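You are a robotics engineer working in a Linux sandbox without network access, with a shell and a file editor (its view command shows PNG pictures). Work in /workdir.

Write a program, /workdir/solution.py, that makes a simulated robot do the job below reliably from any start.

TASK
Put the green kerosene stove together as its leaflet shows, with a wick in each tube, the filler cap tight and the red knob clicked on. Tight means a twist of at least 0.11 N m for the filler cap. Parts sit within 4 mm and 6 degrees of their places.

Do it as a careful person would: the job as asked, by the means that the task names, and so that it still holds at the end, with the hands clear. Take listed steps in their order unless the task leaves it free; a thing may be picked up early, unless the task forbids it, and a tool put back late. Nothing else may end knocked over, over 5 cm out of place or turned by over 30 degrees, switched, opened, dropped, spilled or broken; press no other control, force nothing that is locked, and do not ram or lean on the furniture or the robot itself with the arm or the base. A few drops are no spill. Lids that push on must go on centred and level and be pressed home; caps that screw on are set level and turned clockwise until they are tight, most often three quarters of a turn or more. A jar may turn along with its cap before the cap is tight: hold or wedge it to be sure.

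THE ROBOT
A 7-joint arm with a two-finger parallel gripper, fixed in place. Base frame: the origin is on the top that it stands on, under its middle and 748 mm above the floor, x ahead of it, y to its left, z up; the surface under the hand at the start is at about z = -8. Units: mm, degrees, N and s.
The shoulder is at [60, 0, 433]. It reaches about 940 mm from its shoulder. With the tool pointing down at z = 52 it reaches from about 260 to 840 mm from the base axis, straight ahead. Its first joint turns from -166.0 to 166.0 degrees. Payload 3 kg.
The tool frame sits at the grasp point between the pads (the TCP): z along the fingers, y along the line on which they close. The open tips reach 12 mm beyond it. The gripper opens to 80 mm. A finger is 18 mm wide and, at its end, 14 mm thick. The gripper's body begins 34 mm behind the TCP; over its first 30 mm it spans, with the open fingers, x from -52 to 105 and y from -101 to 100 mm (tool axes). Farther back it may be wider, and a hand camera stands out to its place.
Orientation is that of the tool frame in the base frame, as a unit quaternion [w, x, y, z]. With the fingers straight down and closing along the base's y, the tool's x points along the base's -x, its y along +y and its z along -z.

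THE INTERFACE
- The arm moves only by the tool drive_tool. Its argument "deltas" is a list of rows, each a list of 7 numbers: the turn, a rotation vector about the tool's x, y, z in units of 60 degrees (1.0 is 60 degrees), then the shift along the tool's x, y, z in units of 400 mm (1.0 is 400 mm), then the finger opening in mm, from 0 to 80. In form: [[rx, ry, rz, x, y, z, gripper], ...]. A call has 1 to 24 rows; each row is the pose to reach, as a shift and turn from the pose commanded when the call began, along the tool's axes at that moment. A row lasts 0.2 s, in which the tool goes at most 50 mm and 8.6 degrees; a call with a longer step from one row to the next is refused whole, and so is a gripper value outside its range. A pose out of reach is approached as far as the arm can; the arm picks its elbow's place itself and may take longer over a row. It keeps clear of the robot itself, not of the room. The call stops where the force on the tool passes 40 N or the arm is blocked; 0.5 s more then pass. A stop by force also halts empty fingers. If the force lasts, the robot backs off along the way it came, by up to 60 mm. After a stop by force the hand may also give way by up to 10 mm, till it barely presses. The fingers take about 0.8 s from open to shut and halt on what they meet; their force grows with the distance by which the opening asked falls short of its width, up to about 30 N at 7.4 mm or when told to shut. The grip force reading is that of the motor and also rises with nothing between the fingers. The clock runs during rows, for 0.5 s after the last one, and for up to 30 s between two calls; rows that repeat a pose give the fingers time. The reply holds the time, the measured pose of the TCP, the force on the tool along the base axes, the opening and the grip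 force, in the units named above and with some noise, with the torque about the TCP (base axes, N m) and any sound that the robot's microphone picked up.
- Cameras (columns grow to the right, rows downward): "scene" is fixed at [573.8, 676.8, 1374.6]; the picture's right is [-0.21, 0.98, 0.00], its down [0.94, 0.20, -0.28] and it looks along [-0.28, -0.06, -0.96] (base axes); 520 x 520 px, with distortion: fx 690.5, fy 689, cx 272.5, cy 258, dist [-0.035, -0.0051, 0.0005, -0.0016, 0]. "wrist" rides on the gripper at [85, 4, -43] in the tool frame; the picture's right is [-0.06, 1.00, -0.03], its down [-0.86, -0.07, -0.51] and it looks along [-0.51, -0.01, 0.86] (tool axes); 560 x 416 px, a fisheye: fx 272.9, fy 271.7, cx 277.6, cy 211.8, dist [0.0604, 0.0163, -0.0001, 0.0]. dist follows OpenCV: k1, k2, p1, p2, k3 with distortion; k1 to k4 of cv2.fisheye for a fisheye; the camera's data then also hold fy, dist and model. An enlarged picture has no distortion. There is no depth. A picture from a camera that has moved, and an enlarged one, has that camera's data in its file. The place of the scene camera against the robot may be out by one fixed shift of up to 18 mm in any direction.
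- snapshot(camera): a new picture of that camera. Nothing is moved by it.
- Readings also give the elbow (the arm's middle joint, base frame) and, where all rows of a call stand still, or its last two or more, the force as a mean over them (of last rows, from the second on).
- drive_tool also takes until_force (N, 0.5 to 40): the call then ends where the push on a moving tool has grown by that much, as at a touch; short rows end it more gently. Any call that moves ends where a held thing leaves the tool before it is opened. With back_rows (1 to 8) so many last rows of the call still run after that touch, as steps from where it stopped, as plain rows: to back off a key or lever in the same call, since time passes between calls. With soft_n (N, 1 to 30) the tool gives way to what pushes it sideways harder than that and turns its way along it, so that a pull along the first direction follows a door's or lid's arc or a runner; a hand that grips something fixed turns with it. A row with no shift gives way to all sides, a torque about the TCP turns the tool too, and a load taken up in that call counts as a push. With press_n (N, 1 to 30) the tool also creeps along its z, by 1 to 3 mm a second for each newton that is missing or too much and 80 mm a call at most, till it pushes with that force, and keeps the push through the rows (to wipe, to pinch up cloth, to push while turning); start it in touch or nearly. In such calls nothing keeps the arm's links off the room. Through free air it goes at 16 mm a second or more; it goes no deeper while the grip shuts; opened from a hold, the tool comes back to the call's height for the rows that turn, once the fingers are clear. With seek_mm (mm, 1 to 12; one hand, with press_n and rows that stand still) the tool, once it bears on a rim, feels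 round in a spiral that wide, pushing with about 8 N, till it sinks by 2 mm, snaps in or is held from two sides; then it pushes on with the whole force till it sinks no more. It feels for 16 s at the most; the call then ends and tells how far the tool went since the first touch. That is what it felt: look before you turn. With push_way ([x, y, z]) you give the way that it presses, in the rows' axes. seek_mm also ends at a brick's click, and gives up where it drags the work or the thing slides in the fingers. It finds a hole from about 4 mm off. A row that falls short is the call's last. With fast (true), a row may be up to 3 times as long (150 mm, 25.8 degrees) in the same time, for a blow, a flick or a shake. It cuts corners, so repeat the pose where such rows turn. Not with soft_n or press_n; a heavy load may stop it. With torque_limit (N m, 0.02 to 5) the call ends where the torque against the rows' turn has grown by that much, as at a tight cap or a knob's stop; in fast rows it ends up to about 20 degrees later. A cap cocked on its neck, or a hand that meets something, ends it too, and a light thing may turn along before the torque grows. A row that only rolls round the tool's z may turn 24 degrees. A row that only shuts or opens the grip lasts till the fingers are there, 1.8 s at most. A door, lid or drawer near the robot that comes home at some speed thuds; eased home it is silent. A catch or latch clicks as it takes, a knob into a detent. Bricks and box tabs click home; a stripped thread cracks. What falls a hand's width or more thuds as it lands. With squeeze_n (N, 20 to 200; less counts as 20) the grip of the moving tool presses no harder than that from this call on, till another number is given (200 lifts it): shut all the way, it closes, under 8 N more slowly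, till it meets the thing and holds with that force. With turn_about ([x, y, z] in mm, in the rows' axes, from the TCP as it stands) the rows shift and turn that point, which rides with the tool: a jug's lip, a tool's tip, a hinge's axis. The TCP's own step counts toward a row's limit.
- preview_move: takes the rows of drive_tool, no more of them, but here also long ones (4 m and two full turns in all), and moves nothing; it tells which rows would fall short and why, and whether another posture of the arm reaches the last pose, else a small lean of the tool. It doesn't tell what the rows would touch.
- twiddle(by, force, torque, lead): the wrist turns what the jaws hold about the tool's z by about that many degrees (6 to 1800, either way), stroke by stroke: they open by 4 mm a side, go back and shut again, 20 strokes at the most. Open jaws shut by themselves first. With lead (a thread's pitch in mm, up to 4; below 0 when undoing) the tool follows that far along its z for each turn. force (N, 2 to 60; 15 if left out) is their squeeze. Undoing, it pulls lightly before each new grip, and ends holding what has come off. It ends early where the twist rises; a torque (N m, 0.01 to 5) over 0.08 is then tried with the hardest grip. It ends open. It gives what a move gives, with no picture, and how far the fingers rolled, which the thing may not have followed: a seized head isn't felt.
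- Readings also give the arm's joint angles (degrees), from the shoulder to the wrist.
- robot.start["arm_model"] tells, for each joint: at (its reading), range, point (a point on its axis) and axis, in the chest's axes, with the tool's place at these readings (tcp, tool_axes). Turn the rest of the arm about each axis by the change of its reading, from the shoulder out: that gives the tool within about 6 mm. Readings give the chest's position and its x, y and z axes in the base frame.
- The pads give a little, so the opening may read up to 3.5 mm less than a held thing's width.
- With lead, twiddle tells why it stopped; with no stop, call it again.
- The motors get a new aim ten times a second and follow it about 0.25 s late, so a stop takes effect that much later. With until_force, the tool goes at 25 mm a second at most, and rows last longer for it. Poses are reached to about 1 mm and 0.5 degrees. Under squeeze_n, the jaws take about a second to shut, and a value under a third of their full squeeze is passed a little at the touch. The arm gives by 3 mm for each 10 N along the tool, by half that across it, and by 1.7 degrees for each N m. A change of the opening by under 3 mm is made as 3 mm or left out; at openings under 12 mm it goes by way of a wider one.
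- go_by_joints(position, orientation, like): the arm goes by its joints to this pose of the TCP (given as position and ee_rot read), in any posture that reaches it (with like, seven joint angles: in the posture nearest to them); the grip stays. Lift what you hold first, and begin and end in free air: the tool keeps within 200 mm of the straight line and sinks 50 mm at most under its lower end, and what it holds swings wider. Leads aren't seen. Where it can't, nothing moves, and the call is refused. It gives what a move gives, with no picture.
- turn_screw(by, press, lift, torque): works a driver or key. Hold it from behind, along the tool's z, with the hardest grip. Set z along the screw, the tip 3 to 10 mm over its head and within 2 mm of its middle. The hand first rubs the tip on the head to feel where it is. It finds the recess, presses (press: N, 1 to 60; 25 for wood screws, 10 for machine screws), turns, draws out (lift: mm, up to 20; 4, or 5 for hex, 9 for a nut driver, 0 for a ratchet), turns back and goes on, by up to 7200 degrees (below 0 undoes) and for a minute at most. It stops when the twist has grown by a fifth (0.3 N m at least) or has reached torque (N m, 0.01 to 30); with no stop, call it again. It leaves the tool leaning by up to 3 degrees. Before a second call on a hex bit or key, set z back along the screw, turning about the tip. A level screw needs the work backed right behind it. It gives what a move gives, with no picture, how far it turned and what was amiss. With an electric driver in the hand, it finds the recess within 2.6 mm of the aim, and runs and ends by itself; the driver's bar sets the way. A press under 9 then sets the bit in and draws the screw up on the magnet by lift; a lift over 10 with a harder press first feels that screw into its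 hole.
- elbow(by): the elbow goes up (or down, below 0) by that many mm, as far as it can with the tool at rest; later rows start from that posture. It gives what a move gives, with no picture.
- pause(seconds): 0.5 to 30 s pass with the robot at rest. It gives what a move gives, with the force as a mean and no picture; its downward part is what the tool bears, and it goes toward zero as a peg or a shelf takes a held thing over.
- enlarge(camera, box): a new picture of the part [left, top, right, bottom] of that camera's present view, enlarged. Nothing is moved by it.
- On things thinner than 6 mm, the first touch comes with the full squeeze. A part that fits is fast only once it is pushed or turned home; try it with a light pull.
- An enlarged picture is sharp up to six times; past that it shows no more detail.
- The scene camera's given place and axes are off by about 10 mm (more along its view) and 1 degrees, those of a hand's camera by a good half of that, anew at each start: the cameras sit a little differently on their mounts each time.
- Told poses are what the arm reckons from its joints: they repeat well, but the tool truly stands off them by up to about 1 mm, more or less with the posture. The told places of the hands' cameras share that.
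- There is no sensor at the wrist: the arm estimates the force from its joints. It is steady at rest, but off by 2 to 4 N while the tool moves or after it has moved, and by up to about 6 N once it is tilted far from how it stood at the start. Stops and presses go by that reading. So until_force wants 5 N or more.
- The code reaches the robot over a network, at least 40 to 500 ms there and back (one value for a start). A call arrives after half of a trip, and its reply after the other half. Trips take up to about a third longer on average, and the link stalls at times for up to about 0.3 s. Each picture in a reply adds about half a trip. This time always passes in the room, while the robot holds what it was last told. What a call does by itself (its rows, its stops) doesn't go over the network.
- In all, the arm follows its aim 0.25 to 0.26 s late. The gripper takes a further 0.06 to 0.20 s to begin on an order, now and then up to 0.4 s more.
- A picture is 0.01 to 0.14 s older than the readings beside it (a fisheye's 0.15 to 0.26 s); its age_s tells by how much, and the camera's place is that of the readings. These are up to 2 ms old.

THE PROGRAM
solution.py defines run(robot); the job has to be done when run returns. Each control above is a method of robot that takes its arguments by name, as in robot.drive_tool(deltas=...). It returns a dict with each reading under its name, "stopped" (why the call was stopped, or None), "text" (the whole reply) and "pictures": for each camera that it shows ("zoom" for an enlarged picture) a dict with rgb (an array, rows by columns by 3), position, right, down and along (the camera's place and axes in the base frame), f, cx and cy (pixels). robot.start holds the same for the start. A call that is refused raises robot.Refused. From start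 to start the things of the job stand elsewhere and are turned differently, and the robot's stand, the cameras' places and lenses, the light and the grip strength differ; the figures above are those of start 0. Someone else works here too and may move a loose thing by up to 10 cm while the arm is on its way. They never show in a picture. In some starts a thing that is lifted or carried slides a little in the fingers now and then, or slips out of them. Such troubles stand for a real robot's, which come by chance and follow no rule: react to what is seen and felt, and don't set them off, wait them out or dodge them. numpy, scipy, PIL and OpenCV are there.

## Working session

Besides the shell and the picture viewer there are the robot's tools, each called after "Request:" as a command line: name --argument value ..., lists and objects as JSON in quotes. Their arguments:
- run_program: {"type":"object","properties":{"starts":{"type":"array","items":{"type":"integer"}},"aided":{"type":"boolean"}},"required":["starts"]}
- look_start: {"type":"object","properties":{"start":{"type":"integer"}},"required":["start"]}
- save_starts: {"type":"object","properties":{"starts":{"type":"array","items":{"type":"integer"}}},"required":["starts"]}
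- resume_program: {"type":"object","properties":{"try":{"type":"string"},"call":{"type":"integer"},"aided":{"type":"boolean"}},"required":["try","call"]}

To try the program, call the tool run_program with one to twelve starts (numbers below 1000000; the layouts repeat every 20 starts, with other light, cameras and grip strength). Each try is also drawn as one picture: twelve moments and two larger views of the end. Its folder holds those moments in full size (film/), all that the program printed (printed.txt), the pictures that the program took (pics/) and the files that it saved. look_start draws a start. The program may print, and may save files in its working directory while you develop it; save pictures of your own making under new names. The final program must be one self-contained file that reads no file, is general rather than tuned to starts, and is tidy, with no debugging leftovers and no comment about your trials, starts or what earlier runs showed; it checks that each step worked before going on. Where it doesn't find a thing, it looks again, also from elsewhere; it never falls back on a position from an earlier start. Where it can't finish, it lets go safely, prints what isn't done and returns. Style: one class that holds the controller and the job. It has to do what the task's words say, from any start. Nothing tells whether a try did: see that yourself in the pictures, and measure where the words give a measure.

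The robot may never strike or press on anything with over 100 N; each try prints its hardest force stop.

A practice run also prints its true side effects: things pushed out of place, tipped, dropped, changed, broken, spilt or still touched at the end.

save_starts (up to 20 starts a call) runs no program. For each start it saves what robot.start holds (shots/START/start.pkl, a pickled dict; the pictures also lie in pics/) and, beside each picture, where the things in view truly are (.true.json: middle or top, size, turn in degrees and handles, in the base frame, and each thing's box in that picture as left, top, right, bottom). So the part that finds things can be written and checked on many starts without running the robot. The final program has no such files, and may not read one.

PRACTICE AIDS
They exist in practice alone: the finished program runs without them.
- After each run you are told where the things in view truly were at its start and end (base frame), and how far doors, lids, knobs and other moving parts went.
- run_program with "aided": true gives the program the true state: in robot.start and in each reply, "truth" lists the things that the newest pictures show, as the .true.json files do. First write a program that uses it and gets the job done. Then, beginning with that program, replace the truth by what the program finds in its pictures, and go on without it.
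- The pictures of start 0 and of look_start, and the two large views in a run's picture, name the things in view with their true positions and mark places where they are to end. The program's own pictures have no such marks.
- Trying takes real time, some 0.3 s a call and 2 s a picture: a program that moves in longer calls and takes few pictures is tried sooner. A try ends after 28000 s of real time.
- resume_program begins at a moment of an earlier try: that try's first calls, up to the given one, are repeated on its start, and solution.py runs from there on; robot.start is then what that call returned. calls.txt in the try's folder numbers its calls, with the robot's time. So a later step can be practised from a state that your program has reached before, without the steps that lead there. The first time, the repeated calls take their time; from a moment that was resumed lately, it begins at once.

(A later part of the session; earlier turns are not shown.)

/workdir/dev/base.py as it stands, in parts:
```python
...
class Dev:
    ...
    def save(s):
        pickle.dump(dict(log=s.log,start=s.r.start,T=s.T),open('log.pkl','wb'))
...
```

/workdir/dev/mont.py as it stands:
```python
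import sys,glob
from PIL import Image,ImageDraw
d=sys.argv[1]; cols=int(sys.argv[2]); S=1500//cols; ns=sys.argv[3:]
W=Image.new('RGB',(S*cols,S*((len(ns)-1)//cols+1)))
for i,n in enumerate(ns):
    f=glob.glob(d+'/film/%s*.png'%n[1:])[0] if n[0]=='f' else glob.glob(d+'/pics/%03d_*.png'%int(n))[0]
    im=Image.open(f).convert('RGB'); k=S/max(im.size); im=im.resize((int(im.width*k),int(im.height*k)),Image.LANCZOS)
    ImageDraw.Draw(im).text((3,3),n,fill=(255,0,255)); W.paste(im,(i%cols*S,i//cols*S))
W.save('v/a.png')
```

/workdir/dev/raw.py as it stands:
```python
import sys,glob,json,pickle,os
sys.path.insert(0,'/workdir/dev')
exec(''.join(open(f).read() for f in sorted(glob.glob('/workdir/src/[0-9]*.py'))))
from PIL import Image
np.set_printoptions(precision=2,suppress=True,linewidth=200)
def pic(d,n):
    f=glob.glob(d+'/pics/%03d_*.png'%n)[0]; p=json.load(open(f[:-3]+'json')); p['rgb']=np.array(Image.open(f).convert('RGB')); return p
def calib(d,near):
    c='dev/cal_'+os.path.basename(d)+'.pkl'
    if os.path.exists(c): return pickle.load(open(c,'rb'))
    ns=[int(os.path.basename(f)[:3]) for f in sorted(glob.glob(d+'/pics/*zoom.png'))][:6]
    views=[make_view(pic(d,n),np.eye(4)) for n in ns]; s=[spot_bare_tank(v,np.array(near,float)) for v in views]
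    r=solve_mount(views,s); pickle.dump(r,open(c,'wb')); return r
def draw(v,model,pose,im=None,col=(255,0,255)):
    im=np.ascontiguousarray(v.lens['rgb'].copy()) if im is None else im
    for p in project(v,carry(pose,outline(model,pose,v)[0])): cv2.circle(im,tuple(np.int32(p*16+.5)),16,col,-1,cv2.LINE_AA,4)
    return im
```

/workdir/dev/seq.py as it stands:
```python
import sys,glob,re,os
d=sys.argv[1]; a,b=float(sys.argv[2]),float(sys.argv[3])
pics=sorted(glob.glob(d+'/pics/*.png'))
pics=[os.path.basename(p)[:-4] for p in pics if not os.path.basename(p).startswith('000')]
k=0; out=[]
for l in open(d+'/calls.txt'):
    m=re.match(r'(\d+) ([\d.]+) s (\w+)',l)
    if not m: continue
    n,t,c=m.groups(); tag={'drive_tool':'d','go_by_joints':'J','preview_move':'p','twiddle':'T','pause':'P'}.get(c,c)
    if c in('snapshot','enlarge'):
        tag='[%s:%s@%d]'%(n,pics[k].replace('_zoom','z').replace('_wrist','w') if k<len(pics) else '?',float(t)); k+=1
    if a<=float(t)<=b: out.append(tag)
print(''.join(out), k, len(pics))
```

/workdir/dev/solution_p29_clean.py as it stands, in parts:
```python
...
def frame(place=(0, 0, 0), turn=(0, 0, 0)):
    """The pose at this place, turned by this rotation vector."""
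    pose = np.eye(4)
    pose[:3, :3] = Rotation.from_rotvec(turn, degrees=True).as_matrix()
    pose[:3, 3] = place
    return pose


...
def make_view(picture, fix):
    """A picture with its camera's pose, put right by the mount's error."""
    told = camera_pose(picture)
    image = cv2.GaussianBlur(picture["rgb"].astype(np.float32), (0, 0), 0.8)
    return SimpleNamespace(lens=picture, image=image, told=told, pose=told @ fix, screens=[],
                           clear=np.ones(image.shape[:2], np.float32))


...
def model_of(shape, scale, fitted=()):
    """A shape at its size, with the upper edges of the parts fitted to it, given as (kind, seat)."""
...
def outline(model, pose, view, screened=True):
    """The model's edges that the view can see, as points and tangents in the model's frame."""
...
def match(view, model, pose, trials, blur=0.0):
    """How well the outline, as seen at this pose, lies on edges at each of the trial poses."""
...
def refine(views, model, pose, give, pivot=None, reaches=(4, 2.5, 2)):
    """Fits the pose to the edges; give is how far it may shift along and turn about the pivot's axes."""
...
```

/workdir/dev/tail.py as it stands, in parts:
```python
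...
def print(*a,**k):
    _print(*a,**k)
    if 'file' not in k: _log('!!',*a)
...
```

Request:
run_program --starts '[212,213,214,215,216,217,218,219,220,221,222,223]'

```text
start 212: the program ran to its end; ended at 1138 s after 424 calls; force stops 0; side effects: none; picture: runs/041_start212/film.png
truly, at the start (base frame, mm): stove tank middle [405.0, 304.0, 55.0], turned 70.0 degrees; stove wick middle [496.0, 474.0, 30.0], turned 61.0 degrees; stove wick middle [455.0, 483.0, 30.0], turned -8.0 degrees; stove wick middle [505.0, 515.0, 30.0], turned -162.0 degrees; stove wick middle [465.0, 524.0, 30.0], turned 86.0 degrees; stove wick middle [515.0, 556.0, 30.0], turned 7.0 degrees; stove wick middle [474.0, 565.0, 30.0], turned 66.0 degrees; inner flame sleeve middle [501.0, 635.0, 39.0], turned 89.0 degrees; outer flame sleeve middle [334.0, 497.0, 47.0], turned 59.0 degrees; flame spreader middle [596.0, -12.0, 11.0], turned 10.0 degrees; heat shield middle [336.0, 684.0, 54.0], turned 106.0 degrees; pot stand middle [385.0, 73.0, 68.0], turned -109.0 degrees; filler cap middle [577.0, 315.0, 5.0], turned -74.0 degrees; wick knob middle [560.0, 218.0, 6.0], turned -57.0 degrees; barrel lid middle [458.0, -62.0, 6.0], turned 69.0 degrees; plunger middle [352.0, -82.0, 62.0], turned 84.0 degrees
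truly, at the end (base frame, mm): stove tank middle [406.0, 305.0, 55.0], turned 70.0 degrees; stove wick middle [373.0, 299.0, 108.0], turned 41.0 degrees; stove wick middle [429.0, 278.0, 108.0], turned 2.0 degrees; stove wick middle [418.0, 337.0, 108.0], turned 179.0 degrees; stove wick middle [395.0, 273.0, 108.0], turned -3.0 degrees; stove wick middle [440.0, 311.0, 108.0], turned 75.0 degrees; inner flame sleeve middle [406.0, 305.0, 123.0], turned 70.0 degrees; outer flame sleeve middle [406.0, 304.0, 118.0], turned 42.0 degrees; flame spreader middle [406.0, 305.0, 170.0], turned 61.0 degrees; heat shield middle [406.0, 305.0, 114.0], turned 71.0 degrees; pot stand middle [407.0, 304.0, 128.0], turned -50.0 degrees; filler cap middle [487.0, 276.0, 68.0], turned -62.0 degrees; wick knob middle [390.0, 390.0, 72.0], turned -86.0 degrees; stove leaflet middle [134.0, 446.0, 124.0], turned 92.0 degrees; wick holder middle [485.0, 519.0, 10.0], turned 77.0 degrees
The stove is put together.

start 213: the program ran to its end; ended at 1139 s after 460 calls; force stops 0; side effects: none; picture: runs/041_start213/film.png
truly, at the start (base frame, mm): stove tank middle [451.0, 460.0, 53.0], turned 138.0 degrees; stove wick middle [408.0, 675.0, 28.0], turned -165.0 degrees; stove wick middle [380.0, 644.0, 28.0], turned 138.0 degrees; stove wick middle [376.0, 704.0, 28.0], turned -53.0 degrees; stove wick middle [348.0, 672.0, 28.0], turned -21.0 degrees; stove wick middle [345.0, 732.0, 28.0], turned -28.0 degrees; stove wick middle [316.0, 700.0, 28.0], turned -100.0 degrees; inner flame sleeve middle [302.0, 780.0, 37.0], turned 57.0 degrees; outer flame sleeve middle [96.0, 698.0, 45.0], turned 6.0 degrees; flame spreader middle [706.0, 289.0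, 8.0], turned -43.0 degrees; heat shield middle [234.0, 555.0, 52.0], turned 102.0 degrees; pot stand middle [553.0, 177.0, 66.0], turned 120.0 degrees; filler cap middle [530.0, 582.0, 2.0], turned -33.0 degrees; wick knob middle [584.0, 371.0, 3.0], turned -155.0 degrees; plunger middle [609.0, 32.0, 57.0], turned 180.0 degrees; barrel lid middle [736.0, 150.0, 4.0], turned 174.0 degrees
truly, at the end (base frame, mm): stove tank middle [451.0, 460.0, 53.0], turned 138.0 degrees; stove wick middle [444.0, 426.0, 106.0], turned 166.0 degrees; stove wick middle [484.0, 471.0, 106.0], turned -65.0 degrees; stove wick middle [418.0, 449.0, 106.0], turned -32.0 degrees; stove wick middle [477.0, 437.0, 106.0], turned -132.0 degrees; inner flame sleeve middle [451.0, 460.0, 122.0], turned 54.0 degrees; outer flame sleeve middle [451.0, 460.0, 118.0], turned -31.0 degrees; flame spreader middle [451.0, 460.0, 170.0], turned -114.0 degrees; heat shield middle [451.0, 462.0, 113.0], turned 79.0 degrees; pot stand middle [451.0, 461.0, 127.0], turned 138.0 degrees; filler cap middle [509.0, 525.0, 66.0], turned 153.0 degrees; wick knob middle [365.0, 479.0, 70.0], turned -117.0 degrees; stove leaflet middle [153.0, 343.0, 123.0], turned 128.0 degrees; wick holder middle [362.0, 688.0, 7.0], turned 138.0 degrees
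The stove is put together.

start 214: the program ran to its end; ended at 1183 s after 484 calls; force stops 0; side effects: none; picture: runs/041_start214/film.png
truly, at the start (base frame, mm): stove tank middle [453.0, -123.0, 60.0], turned 70.0 degrees; stove wick middle [669.0, -14.0, 34.0], turned 99.0 degrees; stove wick middle [638.0, 17.0, 34.0], turned 88.0 degrees; stove wick middle [700.0, 17.0, 34.0], turned -6.0 degrees; stove wick middle [669.0, 48.0, 34.0], turned 118.0 degrees; stove wick middle [731.0, 48.0, 34.0], turned 46.0 degrees; stove wick middle [700.0, 79.0, 34.0], turned -47.0 degrees; inner flame sleeve middle [833.0, 135.0, 44.0], turned -53.0 degrees; outer flame sleeve middle [730.0, 191.0, 52.0], turned -71.0 degrees; flame spreader middle [382.0, -406.0, 14.0], turned 61.0 degrees; heat shield middle [576.0, 100.0, 59.0], turned -114.0 degrees; pot stand middle [245.0, -252.0, 74.0], turned 55.0 degrees; filler cap middle [291.0, -83.0, 8.0], turned 53.0 degrees; wick knob middle [436.0, -310.0, 9.0], turned -137.0 degrees; barrel lid middle [240.0, -443.0, 10.0], turned 26.0 degrees; plunger middle [161.0, -419.0, 64.0], turned 92.0 degrees
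truly, at the end (base frame, mm): stove tank middle [453.0, -123.0, 60.0], turned 70.0 degrees; stove wick middle [466.0, -89.0, 115.0], turned 69.0 degrees; stove wick middle [440.0, -156.0, 115.0], turned 57.0 degrees; stove wick middle [431.0, -95.0, 115.0], turned -126.0 degrees; stove wick middle [419.0, -129.0, 115.0], turned -34.0 degrees; stove wick middle [489.0, -117.0, 115.0], turned -68.0 degrees; inner flame sleeve middle [453.0, -123.0, 131.0], turned -144.0 degrees; outer flame sleeve middle [453.0, -124.0, 126.0], turned -95.0 degrees; flame spreader middle [453.0, -124.0, 180.0], turned 89.0 degrees; heat shield middle [454.0, -123.0, 122.0], turned -165.0 degrees; pot stand middle [454.0, -123.0, 136.0], turned 70.0 degrees; filler cap middle [537.0, -154.0, 74.0], turned 54.0 degrees; wick knob middle [438.0, -34.0, 78.0], turned -127.0 degrees
The stove is put together.

start 215: the program ran to its end; ended at 1147 s after 453 calls; force stops 0; side effects: none; picture: runs/041_start215/film.png
truly, at the start (base frame, mm): stove tank middle [142.0, 481.0, 50.0], turned 122.0 degrees; stove wick middle [96.0, 753.0, 24.0], turned 82.0 degrees; stove wick middle [85.0, 712.0, 24.0], turned 8.0 degrees; stove wick middle [55.0, 764.0, 24.0], turned 123.0 degrees; stove wick middle [43.0, 723.0, 24.0], turned -45.0 degrees; stove wick middle [14.0, 776.0, 24.0], turned -41.0 degrees; stove wick middle [2.0, 735.0, 24.0], turned 154.0 degrees; inner flame sleeve middle [-119.0, 772.0, 34.0], turned 30.0 degrees; outer flame sleeve middle [-182.0, 682.0, 42.0], turned 151.0 degrees; flame spreader middle [310.0, 376.0, 5.0], turned 173.0 degrees; heat shield middle [-28.0, 614.0, 49.0], turned 121.0 degrees; pot stand middle [242.0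, 226.0, 64.0], turned 40.0 degrees; filler cap middle [316.0, 559.0, -1.0], turned 143.0 degrees; wick knob middle [255.0, 629.0, 0.0], turned -128.0 degrees; stove leaflet middle [-164.0, 411.0, 117.0], turned 139.0 degrees; wick holder middle [49.0, 744.0, 4.0], turned 164.0 degrees
truly, at the end (base frame, mm): stove tank middle [92.0, 469.0, 50.0], turned 122.0 degrees; stove wick middle [75.0, 438.0, 104.0], turned -30.0 degrees; stove wick middle [127.0, 470.0, 104.0], turned -153.0 degrees; stove wick middle [111.0, 440.0, 104.0], turned -89.0 degrees; stove wick middle [108.0, 500.0, 104.0], turned 95.0 degrees; inner flame sleeve middle [91.0, 469.0, 120.0], turned 62.0 degrees; outer flame sleeve middle [93.0, 469.0, 115.0], turned 122.0 degrees; flame spreader middle [91.0, 468.0, 168.0], turned 80.0 degrees; heat shield middle [92.0, 470.0, 111.0], turned 123.0 degrees; pot stand middle [92.0, 470.0, 125.0], turned 121.0 degrees; filler cap middle [166.0, 515.0, 64.0], turned 8.0 degrees; wick knob middle [14.0, 511.0, 68.0], turned -86.0 degrees; stove leaflet middle [-164.0, 411.0, 117.0], turned 139.0 degrees
filler cap: the tank isn't seen where it was
The stove is put together.

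start 216: the program ran to its end; ended at 1322 s after 508 calls; force stops 1, the hardest at 40 N; side effects: none; picture: runs/041_start216/film.png
truly, at the start (base frame, mm): stove tank middle [433.0, 219.0, 51.0], turned 100.0 degrees; stove wick middle [452.0, 564.0, 25.0], turned 134.0 degrees; stove wick middle [411.0, 552.0, 25.0], turned 31.0 degrees; stove wick middle [440.0, 606.0, 25.0], turned 31.0 degrees; stove wick middle [399.0, 593.0, 25.0], turned -33.0 degrees; stove wick middle [428.0, 647.0, 25.0], turned -18.0 degrees; stove wick middle [387.0, 635.0, 25.0], turned -17.0 degrees; inner flame sleeve middle [650.0, 586.0, 35.0], turned 142.0 degrees; outer flame sleeve middle [595.0, 497.0, 43.0], turned -46.0 degrees; flame spreader middle [514.0, 25.0, 6.0], turned 163.0 degrees; heat shield middle [428.0, 445.0, 50.0], turned 100.0 degrees; pot stand middle [362.0, -31.0, 65.0], turned 92.0 degrees; filler cap middle [567.0, 65.0, 0.0], turned 170.0 degrees; wick knob middle [515.0, -73.0, 1.0], turned -158.0 degrees; stove leaflet middle [225.0, 435.0, 121.0], turned 85.0 degrees; wick holder middle [419.0, 599.0, 5.0], turned 107.0 degrees
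truly, at the end (base frame, mm): stove tank middle [433.0, 219.0, 51.0], turned 100.0 degrees; stove wick middle [467.0, 207.0, 105.0], turned -52.0 degrees; stove wick middle [400.0, 232.0, 105.0], turned 20.0 degrees; stove wick middle [407.0, 197.0, 105.0], turned -84.0 degrees; stove wick middle [427.0, 254.0, 105.0], turned -74.0 degrees; stove wick middle [439.0, 185.0, 105.0], turned -57.0 degrees; inner flame sleeve middle [434.0, 219.0, 121.0], turned 149.0 degrees; outer flame sleeve middle [434.0, 219.0, 116.0], turned -39.0 degrees; flame spreader middle [434.0, 219.0, 169.0], turned 112.0 degrees; heat shield middle [434.0, 219.0, 112.0], turned 101.0 degrees; pot stand middle [434.0, 220.0, 126.0], turned 99.0 degrees; filler cap middle [520.0, 234.0, 65.0], turned -127.0 degrees; wick knob middle [377.0, 288.0, 69.0], turned -18.0 degrees; stove leaflet middle [225.0, 435.0, 121.0], turned 85.0 degrees
The stove is put together.

start 217: the program ran to its end; ended at 1306 s after 467 calls; force stops 0; side effects: none; picture: runs/041_start217/film.png
truly, at the start (base frame, mm): stove tank middle [530.0, 327.0, 49.0], turned 110.0 degrees; stove wick middle [617.0, 548.0, 23.0], turned -90.0 degrees; stove wick middle [576.0, 538.0, 23.0], turned 55.0 degrees; stove wick middle [607.0, 589.0, 23.0], turned 157.0 degrees; stove wick middle [566.0, 579.0, 23.0], turned -74.0 degrees; stove wick middle [597.0, 630.0, 23.0], turned -26.0 degrees; stove wick middle [556.0, 620.0, 23.0], turned 71.0 degrees; inner flame sleeve middle [474.0, 666.0, 33.0], turned -105.0 degrees; outer flame sleeve middle [385.0, 669.0, 40.0], turned 70.0 degrees; flame spreader middle [635.0, 48.0, 4.0], turned -155.0 degrees; heat shield middle [469.0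, 517.0, 48.0], turned 95.0 degrees; pot stand middle [398.0, 47.0, 62.0], turned -71.0 degrees; filler cap middle [597.0, 132.0, -2.0], turned -87.0 degrees; wick knob middle [670.0, 348.0, -1.0], turned -124.0 degrees; stove leaflet middle [240.0, 454.0, 121.0], turned 96.0 degrees; folded t-shirt middle [-48.0, 590.0, 31.0], turned -83.0 degrees
truly, at the end (base frame, mm): stove tank middle [530.0, 327.0, 49.0], turned 110.0 degrees; stove wick middle [508.0, 301.0, 102.0], turned -35.0 degrees; stove wick middle [496.0, 334.0, 102.0], turned 7.0 degrees; stove wick middle [564.0, 322.0, 102.0], turned -164.0 degrees; stove wick middle [542.0, 296.0, 102.0], turned 10.0 degrees; inner flame sleeve middle [530.0, 327.0, 117.0], turned -85.0 degrees; outer flame sleeve middle [530.0, 327.0, 113.0], turned 85.0 degrees; flame spreader middle [531.0, 327.0, 165.0], turned -125.0 degrees; heat shield middle [531.0, 328.0, 108.0], turned 106.0 degrees; pot stand middle [531.0, 328.0, 122.0], turned -10.0 degrees; filler cap middle [612.0, 357.0, 62.0], turned 160.0 degrees; wick knob middle [463.0, 383.0, 66.0], turned 77.0 degrees; stove leaflet middle [240.0, 454.0, 121.0], turned 96.0 degrees
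The stove is put together.

start 218: the program ran to its end; ended at 1278 s after 455 calls; force stops 0; side effects: none; picture: runs/041_start218/film.png
truly, at the start (base frame, mm): stove tank middle [239.0, 478.0, 56.0], turned 142.0 degrees; stove wick middle [215.0, 717.0, 32.0], turned 78.0 degrees; stove wick middle [182.0, 691.0, 32.0], turned -48.0 degrees; stove wick middle [189.0, 749.0, 32.0], turned -146.0 degrees; stove wick middle [157.0, 723.0, 32.0], turned -54.0 degrees; stove wick middle [163.0, 782.0, 32.0], turned 150.0 degrees; stove wick middle [131.0, 756.0, 32.0], turned 89.0 degrees; inner flame sleeve middle [74.0, 819.0, 41.0], turned 24.0 degrees; outer flame sleeve middle [-48.0, 674.0, 49.0], turned 148.0 degrees; flame spreader middle [593.0, 291.0, 13.0], turned 99.0 degrees; heat shield middle [62.0, 608.0, 56.0], turned 122.0 degrees; pot stand middle [403.0, 225.0, 70.0], turned 111.0 degrees; filler cap middle [571.0, 390.0, 7.0], turned -21.0 degrees; wick knob middle [496.0, 348.0, 8.0], turned -118.0 degrees; stove leaflet middle [-42.0, 404.0, 130.0], turned 136.0 degrees; wick holder middle [173.0, 736.0, 12.0], turned 128.0 degrees
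truly, at the end (base frame, mm): stove tank middle [239.0, 478.0, 56.0], turned 142.0 degrees; stove wick middle [211.0, 499.0, 109.0], turned 79.0 degrees; stove wick middle [234.0, 444.0, 109.0], turned -76.0 degrees; stove wick middle [207.0, 465.0, 109.0], turned -143.0 degrees; stove wick middle [265.0, 457.0, 109.0], turned -151.0 degrees; stove wick middle [243.0, 512.0, 109.0], turned -168.0 degrees; stove wick middle [270.0, 492.0, 109.0], turned -58.0 degrees; inner flame sleeve middle [239.0, 478.0, 125.0], turned 6.0 degrees; outer flame sleeve middle [239.0, 478.0, 120.0], turned 148.0 degrees; flame spreader middle [239.0, 477.0, 172.0], turned 143.0 degrees; heat shield middle [239.0, 479.0, 116.0], turned 114.0 degrees; pot stand middle [239.0, 478.0, 130.0], turned 142.0 degrees; filler cap middle [291.0, 546.0, 70.0], turned -131.0 degrees; wick knob middle [153.0, 489.0, 74.0], turned -175.0 degrees; stove leaflet middle [-42.0, 404.0, 130.0], turned 136.0 degrees
The stove is put together.

start 219: the program ran to its end; ended at 1110 s after 462 calls; force stops 0; side effects: none; picture: runs/041_start219/film.png
truly, at the start (base frame, mm): stove tank middle [271.0, 481.0, 48.0], turned 145.0 degrees; stove wick middle [193.0, 682.0, 24.0], turned 51.0 degrees; stove wick middle [157.0, 666.0, 24.0], turned 41.0 degrees; stove wick middle [177.0, 718.0, 24.0], turned -113.0 degrees; stove wick middle [141.0, 702.0, 24.0], turned 167.0 degrees; stove wick middle [161.0, 755.0, 24.0], turned -138.0 degrees; stove wick middle [125.0, 738.0, 24.0], turned -120.0 degrees; inner flame sleeve middle [81.0, 803.0, 33.0], turned -55.0 degrees; outer flame sleeve middle [-111.0, 702.0, 40.0], turned 33.0 degrees; flame spreader middle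 [474.0, 353.0, 6.0], turned 135.0 degrees; heat shield middle [90.0, 593.0, 47.0], turned -168.0 degrees; pot stand middle [311.0, 157.0, 60.0], turned 145.0 degrees; filler cap middle [391.0, 404.0, 0.0], turned 53.0 degrees; wick knob middle [481.0, 441.0, 1.0], turned -153.0 degrees; plunger middle [449.0, 152.0, 60.0], turned 88.0 degrees; barrel lid middle [574.0, 136.0, 3.0], turned 127.0 degrees
truly, at the end (base frame, mm): stove tank middle [271.0, 481.0, 48.0], turned 145.0 degrees; stove wick middle [241.0, 466.0, 98.0], turned 112.0 degrees; stove wick middle [300.0, 495.0, 98.0], turned 42.0 degrees; stove wick middle [268.0, 448.0, 98.0], turned 167.0 degrees; stove wick middle [297.0, 462.0, 98.0], turned -174.0 degrees; inner flame sleeve middle [271.0, 480.0, 112.0], turned -79.0 degrees; outer flame sleeve middle [271.0, 482.0, 108.0], turned 34.0 degrees; flame spreader middle [270.0, 480.0, 157.0], turned 160.0 degrees; heat shield middle [271.0, 482.0, 104.0], turned -141.0 degrees; pot stand middle [271.0, 481.0, 117.0], turned -95.0 degrees; filler cap middle [317.0, 548.0, 60.0], turned -155.0 degrees; wick knob middle [189.0, 488.0, 64.0], turned -97.0 degrees; wick holder middle [159.0, 710.0, 5.0], turned 114.0 degrees; stove leaflet middle [-57.0, 415.0, 123.0], turned 136.0 degrees
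The stove is put together.

start 220: the program ran to its end; ended at 1386 s after 523 calls; force stops 0; side effects: none; picture: runs/041_start220/film.png
truly, at the start (base frame, mm): stove tank middle [168.0, 498.0, 50.0], turned 137.0 degrees; stove wick middle [99.0, 714.0, 25.0], turned -81.0 degrees; stove wick middle [65.0, 688.0, 25.0], turned -174.0 degrees; stove wick middle [72.0, 748.0, 25.0], turned 160.0 degrees; stove wick middle [39.0, 721.0, 25.0], turned -180.0 degrees; stove wick middle [46.0, 781.0, 25.0], turned 47.0 degrees; stove wick middle [13.0, 755.0, 25.0], turned -90.0 degrees; inner flame sleeve middle [-211.0, 667.0, 35.0], turned -61.0 degrees; outer flame sleeve middle [-94.0, 791.0, 42.0], turned 103.0 degrees; flame spreader middle [395.0, 460.0, 6.0], turned -66.0 degrees; heat shield middle [-19.0, 605.0, 50.0], turned 131.0 degrees; pot stand middle [340.0, 301.0, 64.0], turned 131.0 degrees; filler cap middle [170.0, 672.0, 0.0], turned -160.0 degrees; wick knob middle [506.0, 362.0, 1.0], turned 172.0 degrees; stove leaflet middle [-70.0, 373.0, 120.0], turned 136.0 degrees; wick holder middle [56.0, 735.0, 5.0], turned 128.0 degrees
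truly, at the end (base frame, mm): stove tank middle [168.0, 498.0, 50.0], turned 137.0 degrees; stove wick middle [143.0, 522.0, 104.0], turned -114.0 degrees; stove wick middle [201.0, 508.0, 104.0], turned 112.0 degrees; stove wick middle [135.0, 488.0, 104.0], turned 166.0 degrees; stove wick middle [159.0, 464.0, 104.0], turned 5.0 degrees; stove wick middle [193.0, 474.0, 104.0], turned -53.0 degrees; inner flame sleeve middle [168.0, 498.0, 119.0], turned -29.0 degrees; outer flame sleeve middle [168.0, 497.0, 115.0], turned 79.0 degrees; flame spreader middle [169.0, 498.0, 167.0], turned 15.0 degrees; heat shield middle [169.0, 498.0, 110.0], turned 73.0 degrees; pot stand middle [168.0, 498.0, 124.0], turned 136.0 degrees; filler cap middle [227.0, 561.0, 64.0], turned 175.0 degrees; wick knob middle [83.0, 518.0, 68.0], turned 159.0 degrees; stove leaflet middle [-70.0, 373.0, 120.0], turned 136.0 degrees
spreader: it slipped out of the fingers
The stove is put together.

start 221: the program ran to its end; ended at 1133 s after 476 calls; force stops 0; side effects: none; picture: runs/041_start221/film.png
truly, at the start (base frame, mm): stove tank middle [162.0, 479.0, 57.0], turned 52.0 degrees; stove wick middle [160.0, 705.0, 32.0], turned 44.0 degrees; stove wick middle [132.0, 673.0, 32.0], turned 178.0 degrees; stove wick middle [127.0, 733.0, 32.0], turned -177.0 degrees; stove wick middle [100.0, 700.0, 32.0], turned -159.0 degrees; stove wick middle [94.0, 760.0, 32.0], turned -47.0 degrees; stove wick middle [67.0, 727.0, 32.0], turned 28.0 degrees; inner flame sleeve middle [-26.0, 807.0, 41.0], turned -126.0 degrees; outer flame sleeve middle [-118.0, 710.0, 49.0], turned -145.0 degrees; flame spreader middle [523.0, 295.0, 12.0], turned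 -131.0 degrees; heat shield middle [-5.0, 604.0, 56.0], turned 144.0 degrees; pot stand middle [312.0, 249.0, 71.0], turned 177.0 degrees; filler cap middle [441.0, 368.0, 6.0], turned 82.0 degrees; wick knob middle [247.0, 648.0, 7.0], turned -161.0 degrees; stove leaflet middle [-119.0, 430.0, 126.0], turned 137.0 degrees
truly, at the end (base frame, mm): stove tank middle [162.0, 479.0, 57.0], turned 52.0 degrees; stove wick middle [126.0, 484.0, 111.0], turned 66.0 degrees; stove wick middle [140.0, 452.0, 111.0], turned 150.0 degrees; stove wick middle [183.0, 507.0, 111.0], turned -166.0 degrees; stove wick middle [175.0, 447.0, 111.0], turned 152.0 degrees; stove wick middle [196.0, 475.0, 111.0], turned -80.0 degrees; inner flame sleeve middle [162.0, 479.0, 127.0], turned 126.0 degrees; outer flame sleeve middle [161.0, 479.0, 122.0], turned 164.0 degrees; flame spreader middle [162.0, 480.0, 175.0], turned -80.0 degrees; heat shield middle [161.0, 479.0, 117.0], turned 69.0 degrees; pot stand middle [162.0, 479.0, 132.0], turned 172.0 degrees; filler cap middle [231.0, 425.0, 71.0], turned -25.0 degrees; wick knob middle [174.0, 567.0, 75.0], turned 70.0 degrees; stove leaflet middle [-119.0, 430.0, 126.0], turned 137.0 degrees; wick holder middle [113.0, 716.0, 11.0], turned 140.0 degrees
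The stove is put together.

start 222: the program ran to its end; ended at 1112 s after 484 calls; force stops 0; side effects: none; picture: runs/041_start222/film.png
truly, at the start (base frame, mm): stove tank middle [86.0, 523.0, 55.0], turned 135.0 degrees; stove wick middle [80.0, 747.0, 30.0], turned 105.0 degrees; stove wick middle [52.0, 716.0, 30.0], turned 22.0 degrees; stove wick middle [49.0, 776.0, 30.0], turned 102.0 degrees; stove wick middle [21.0, 745.0, 30.0], turned 65.0 degrees; stove wick middle [19.0, 805.0, 30.0], turned -147.0 degrees; stove wick middle [-10.0, 774.0, 30.0], turned -26.0 degrees; inner flame sleeve middle [-130.0, 790.0, 39.0], turned -99.0 degrees; outer flame sleeve middle [-233.0, 744.0, 47.0], turned -140.0 degrees; flame spreader middle [404.0, 331.0, 11.0], turned 177.0 degrees; heat shield middle [-129.0, 613.0, 55.0], turned -52.0 degrees; pot stand middle [196.0, 247.0, 69.0], turned 161.0 degrees; filler cap middle [242.0, 474.0, 5.0], turned -92.0 degrees; wick knob middle [365.0, 456.0, 6.0], turned -44.0 degrees; stove leaflet middle [-233.0, 445.0, 129.0], turned 135.0 degrees
truly, at the end (base frame, mm): stove tank middle [36.0, 520.0, 55.0], turned 135.0 degrees; stove wick middle [11.0, 544.0, 108.0], turned 121.0 degrees; stove wick middle [2.0, 511.0, 108.0], turned 7.0 degrees; stove wick middle [60.0, 496.0, 108.0], turned 117.0 degrees; stove wick middle [27.0, 486.0, 108.0], turned 80.0 degrees; stove wick middle [68.0, 529.0, 108.0], turned -110.0 degrees; inner flame sleeve middle [36.0, 520.0, 124.0], turned -99.0 degrees; outer flame sleeve middle [35.0, 519.0, 119.0], turned -125.0 degrees; flame spreader middle [36.0, 520.0, 171.0], turned -89.0 degrees; heat shield middle [36.0, 521.0,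 115.0], turned -46.0 degrees; pot stand middle [36.0, 520.0, 129.0], turned 135.0 degrees; filler cap middle [96.0, 581.0, 68.0], turned 152.0 degrees; wick knob middle [-49.0, 542.0, 72.0], turned 2.0 degrees; stove leaflet middle [-233.0, 445.0, 129.0], turned 135.0 degrees; wick holder middle [35.0, 761.0, 10.0], turned 137.0 degrees
filler cap: the tank isn't seen where it was
spreader: it did not go down into its seat
The stove is put together.

start 223: the program ran to its end; ended at 1062 s after 451 calls; force stops 0; side effects: none; picture: runs/041_start223/film.png
truly, at the start (base frame, mm): stove tank middle [423.0, 318.0, 48.0], turned 104.0 degrees; stove wick middle [525.0, 508.0, 24.0], turned -134.0 degrees; stove wick middle [484.0, 503.0, 24.0], turned 27.0 degrees; stove wick middle [520.0, 549.0, 24.0], turned 96.0 degrees; stove wick middle [479.0, 544.0, 24.0], turned -162.0 degrees; stove wick middle [515.0, 590.0, 24.0], turned 13.0 degrees; stove wick middle [474.0, 585.0, 24.0], turned -156.0 degrees; inner flame sleeve middle [536.0, 693.0, 33.0], turned -18.0 degrees; outer flame sleeve middle [395.0, 531.0, 40.0], turned -80.0 degrees; flame spreader middle [576.0, 49.0, 5.0], turned 64.0 degrees; heat shield middle [363.0, 662.0, 48.0], turned 96.0 degrees; pot stand middle [378.0, 46.0, 62.0], turned 177.0 degrees; filler cap middle [603.0, 311.0, -1.0], turned 71.0 degrees; wick knob middle [574.0, 146.0, 0.0], turned -151.0 degrees; plunger middle [480.0, -135.0, 50.0], turned 62.0 degrees; barrel lid middle [553.0, -124.0, 0.0], turned 124.0 degrees
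truly, at the end (base frame, mm): stove tank middle [423.0, 318.0, 48.0], turned 103.0 degrees; stove wick middle [390.0, 328.0, 101.0], turned 140.0 degrees; stove wick middle [431.0, 285.0, 101.0], turned 11.0 degrees; stove wick middle [414.0, 351.0, 101.0], turned 59.0 degrees; stove wick middle [455.0, 308.0, 101.0], turned -179.0 degrees; stove wick middle [398.0, 295.0, 101.0], turned -64.0 degrees; inner flame sleeve middle [423.0, 318.0, 116.0], turned -124.0 degrees; outer flame sleeve middle [423.0, 318.0, 112.0], turned -64.0 degrees; flame spreader middle [424.0, 318.0, 163.0], turned 18.0 degrees; heat shield middle [424.0, 319.0, 107.0], turned 70.0 degrees; pot stand middle [423.0, 318.0, 121.0], turned -137.0 degrees; filler cap middle [506.0, 338.0, 62.0], turned -136.0 degrees; stove leaflet middle [175.0, 458.0, 118.0], turned 94.0 degrees; wick holder middle [500.0, 546.0, 4.0], turned 97.0 degrees
The stove is put together.
```

```bash
cd /workdir; python -c "
from PIL import Image,ImageDraw
import glob
W=Image.new('RGB',(1520,1140))
for i,d in enumerate(sorted(glob.glob('runs/041*'))):
    f=sorted(glob.glob(d+'/pics/*.png'))[-1]
    im=Image.open(f).convert('RGB'); im.thumbnail((380,380)); ImageDraw.Draw(im).text((3,3),d[-3:],fill=(255,0,255)); W.paste(im,(i%4*380,i//4*380))
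W.save('v/a.png')"; python dev/seq.py runs/041_start215 200 330;  python dev/seq.py runs/041_start222 180 330; python dev/seq.py runs/041_start222 800 1000; python dev/seq.py runs/041_start216 380 640
```

```text
d[71:097z@205]dJ[74:101w@212]d[76:104z@222]d[78:106w@228]dddd[83:112w@239]ddd[87:117z@248]d[89:119z@257]d[91:122w@262]dd[94:125w@266]ddddddd[102:134z@279]ddddTddTddTddTdd 115 115
J[72:095w@182]dd[75:099z@195]d[77:101w@200]dddd[82:107w@210]ddd[86:112z@218]d[88:115z@227]d[90:117w@231]dd[93:120w@235]dddddd[100:128z@246]ddddTddTddTddTddTddTddTddTddTdd 118 118
dd[343:392w@805]dd[346:395w@808]dddd[351:400z@818]dJ[354:403w@823]dd[357:407z@832]d[359:409w@835]dddd[364:414w@848]dd[367:417w@851]ddddd[373:423z@862]dJ[376:426w@868]dd[379:430z@878]d[381:432w@884]ddddd[387:438w@897]dd[390:441w@900]dddddddddd[401:453z@931]d[403:455w@935]dd[406:458w@938]ddddd[412:464z@947]dJ[415:467w@952]dd[418:470z@964]d[420:472z@968]ddddd[426:479w@981]dd[429:482w@988]dddd[434:487z@996]d 118 118
dTddTddTddTddTddTddTddTdddd[169:204z@464]dJ[172:208w@470]dd[175:211z@482]d[177:213w@487]ddddd[183:220w@503]dd[186:223w@507]ddddddddJd[197:235z@529]ddddddddJd[208:247z@557]dJ[211:250w@563]dd[214:254z@596]d[216:256z@600]ddddd[222:262w@614]dd[225:265w@617]dddddd[232:273z@629]dJ[235:276w@634]J[237:278w@639] 136 136
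```

View /workdir/v/a.png

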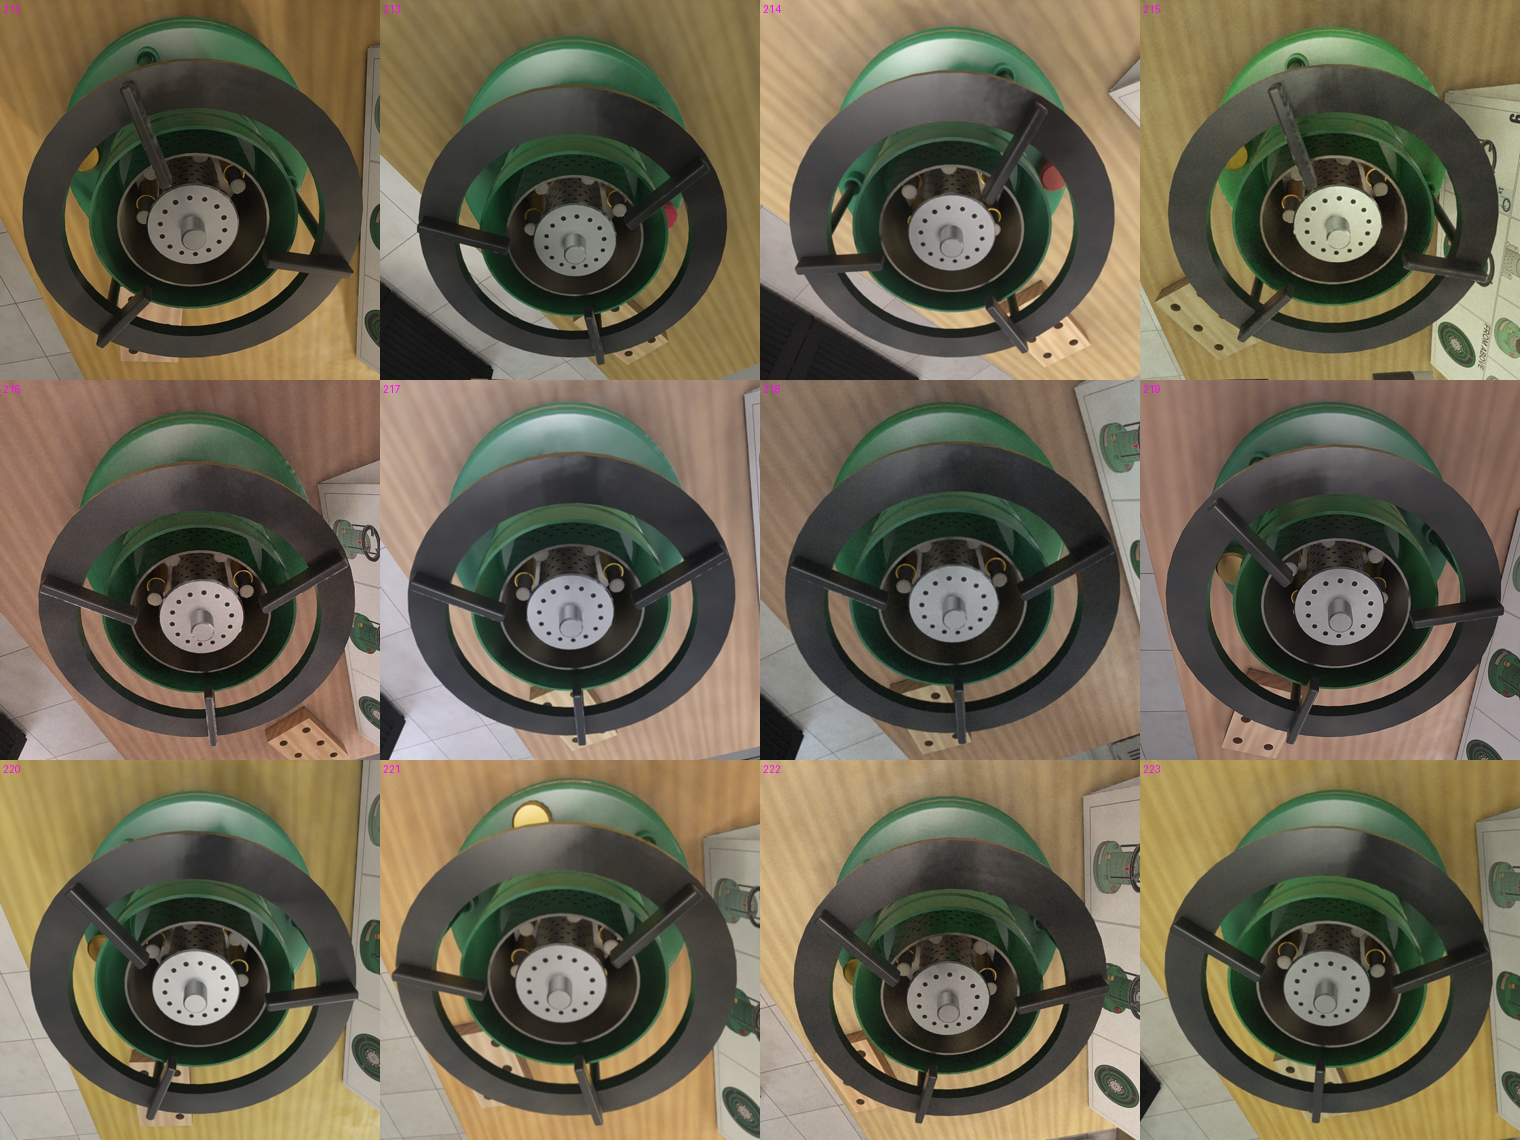

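```bash
cd /workdir; cat > dev/t_w3.py <<'E'
from raw import *
ims=[]
for d,near,ns,end in (('runs/041_start215',(142,481),(101,104,106,112),(92,469)),('runs/041_start222',(86,523),(95,99,101,107),(36,520))):
    fix,tank,scale,stray=calib(d,near); m=model_of('tank',scale); t2=frame(np.r_[np.subtract(end,near),0])@tank
    for n in ns:
        v=make_view(pic(d,n),fix); r=[]
        for p in (tank,t2):
            p=refine([v],m,p,(1,1,0,0,0,0)); r.append((len(outline(m,p,v)[0]),round(float(match(v,m,p,[p])[0]),2)))
        print(n,'cam',v.pose[:3,3],'old/new',r)
E
python dev/t_w3.py; python dev/mont.py runs/041_start215 4 101 104 106 112; cp v/a.png v/b.png;  python dev/mont.py runs/041_start222 4 95 99 101 107 441 453 455 458; python -c "
from PIL import Image
W=Image.new('RGB',(1500,1125))
W.paste(Image.open('v/b.png'),(0,0));W.paste(Image.open('v/a.png'),(0,375));W.save('v/a.png')"
```

```text
101 cam [206.65 480.93 539.65] old/new [(1045, 0.75), (1041, 0.18)]
104 cam [397.88 568.54 200.71] old/new [(13, 0.41), (0, 0.0)]
106 cam [397.88 568.74  96.51] old/new [(0, 0.0), (0, 0.0)]
112 cam [294.55 553.01 143.51] old/new [(400, 0.16), (240, 0.32)]
95 cam [161.1  489.5  538.28] old/new [(1041, 0.79), (1029, 0.19)]
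99 cam [315.41 423.93 204.28] old/new [(23, 0.25), (0, 0.0)]
101 cam [315.51 424.33 100.48] old/new [(162, 0.22), (121, 0.41)]
107 cam [223.01 629.94 146.88] old/new [(664, 0.14), (566, 0.38)]
```

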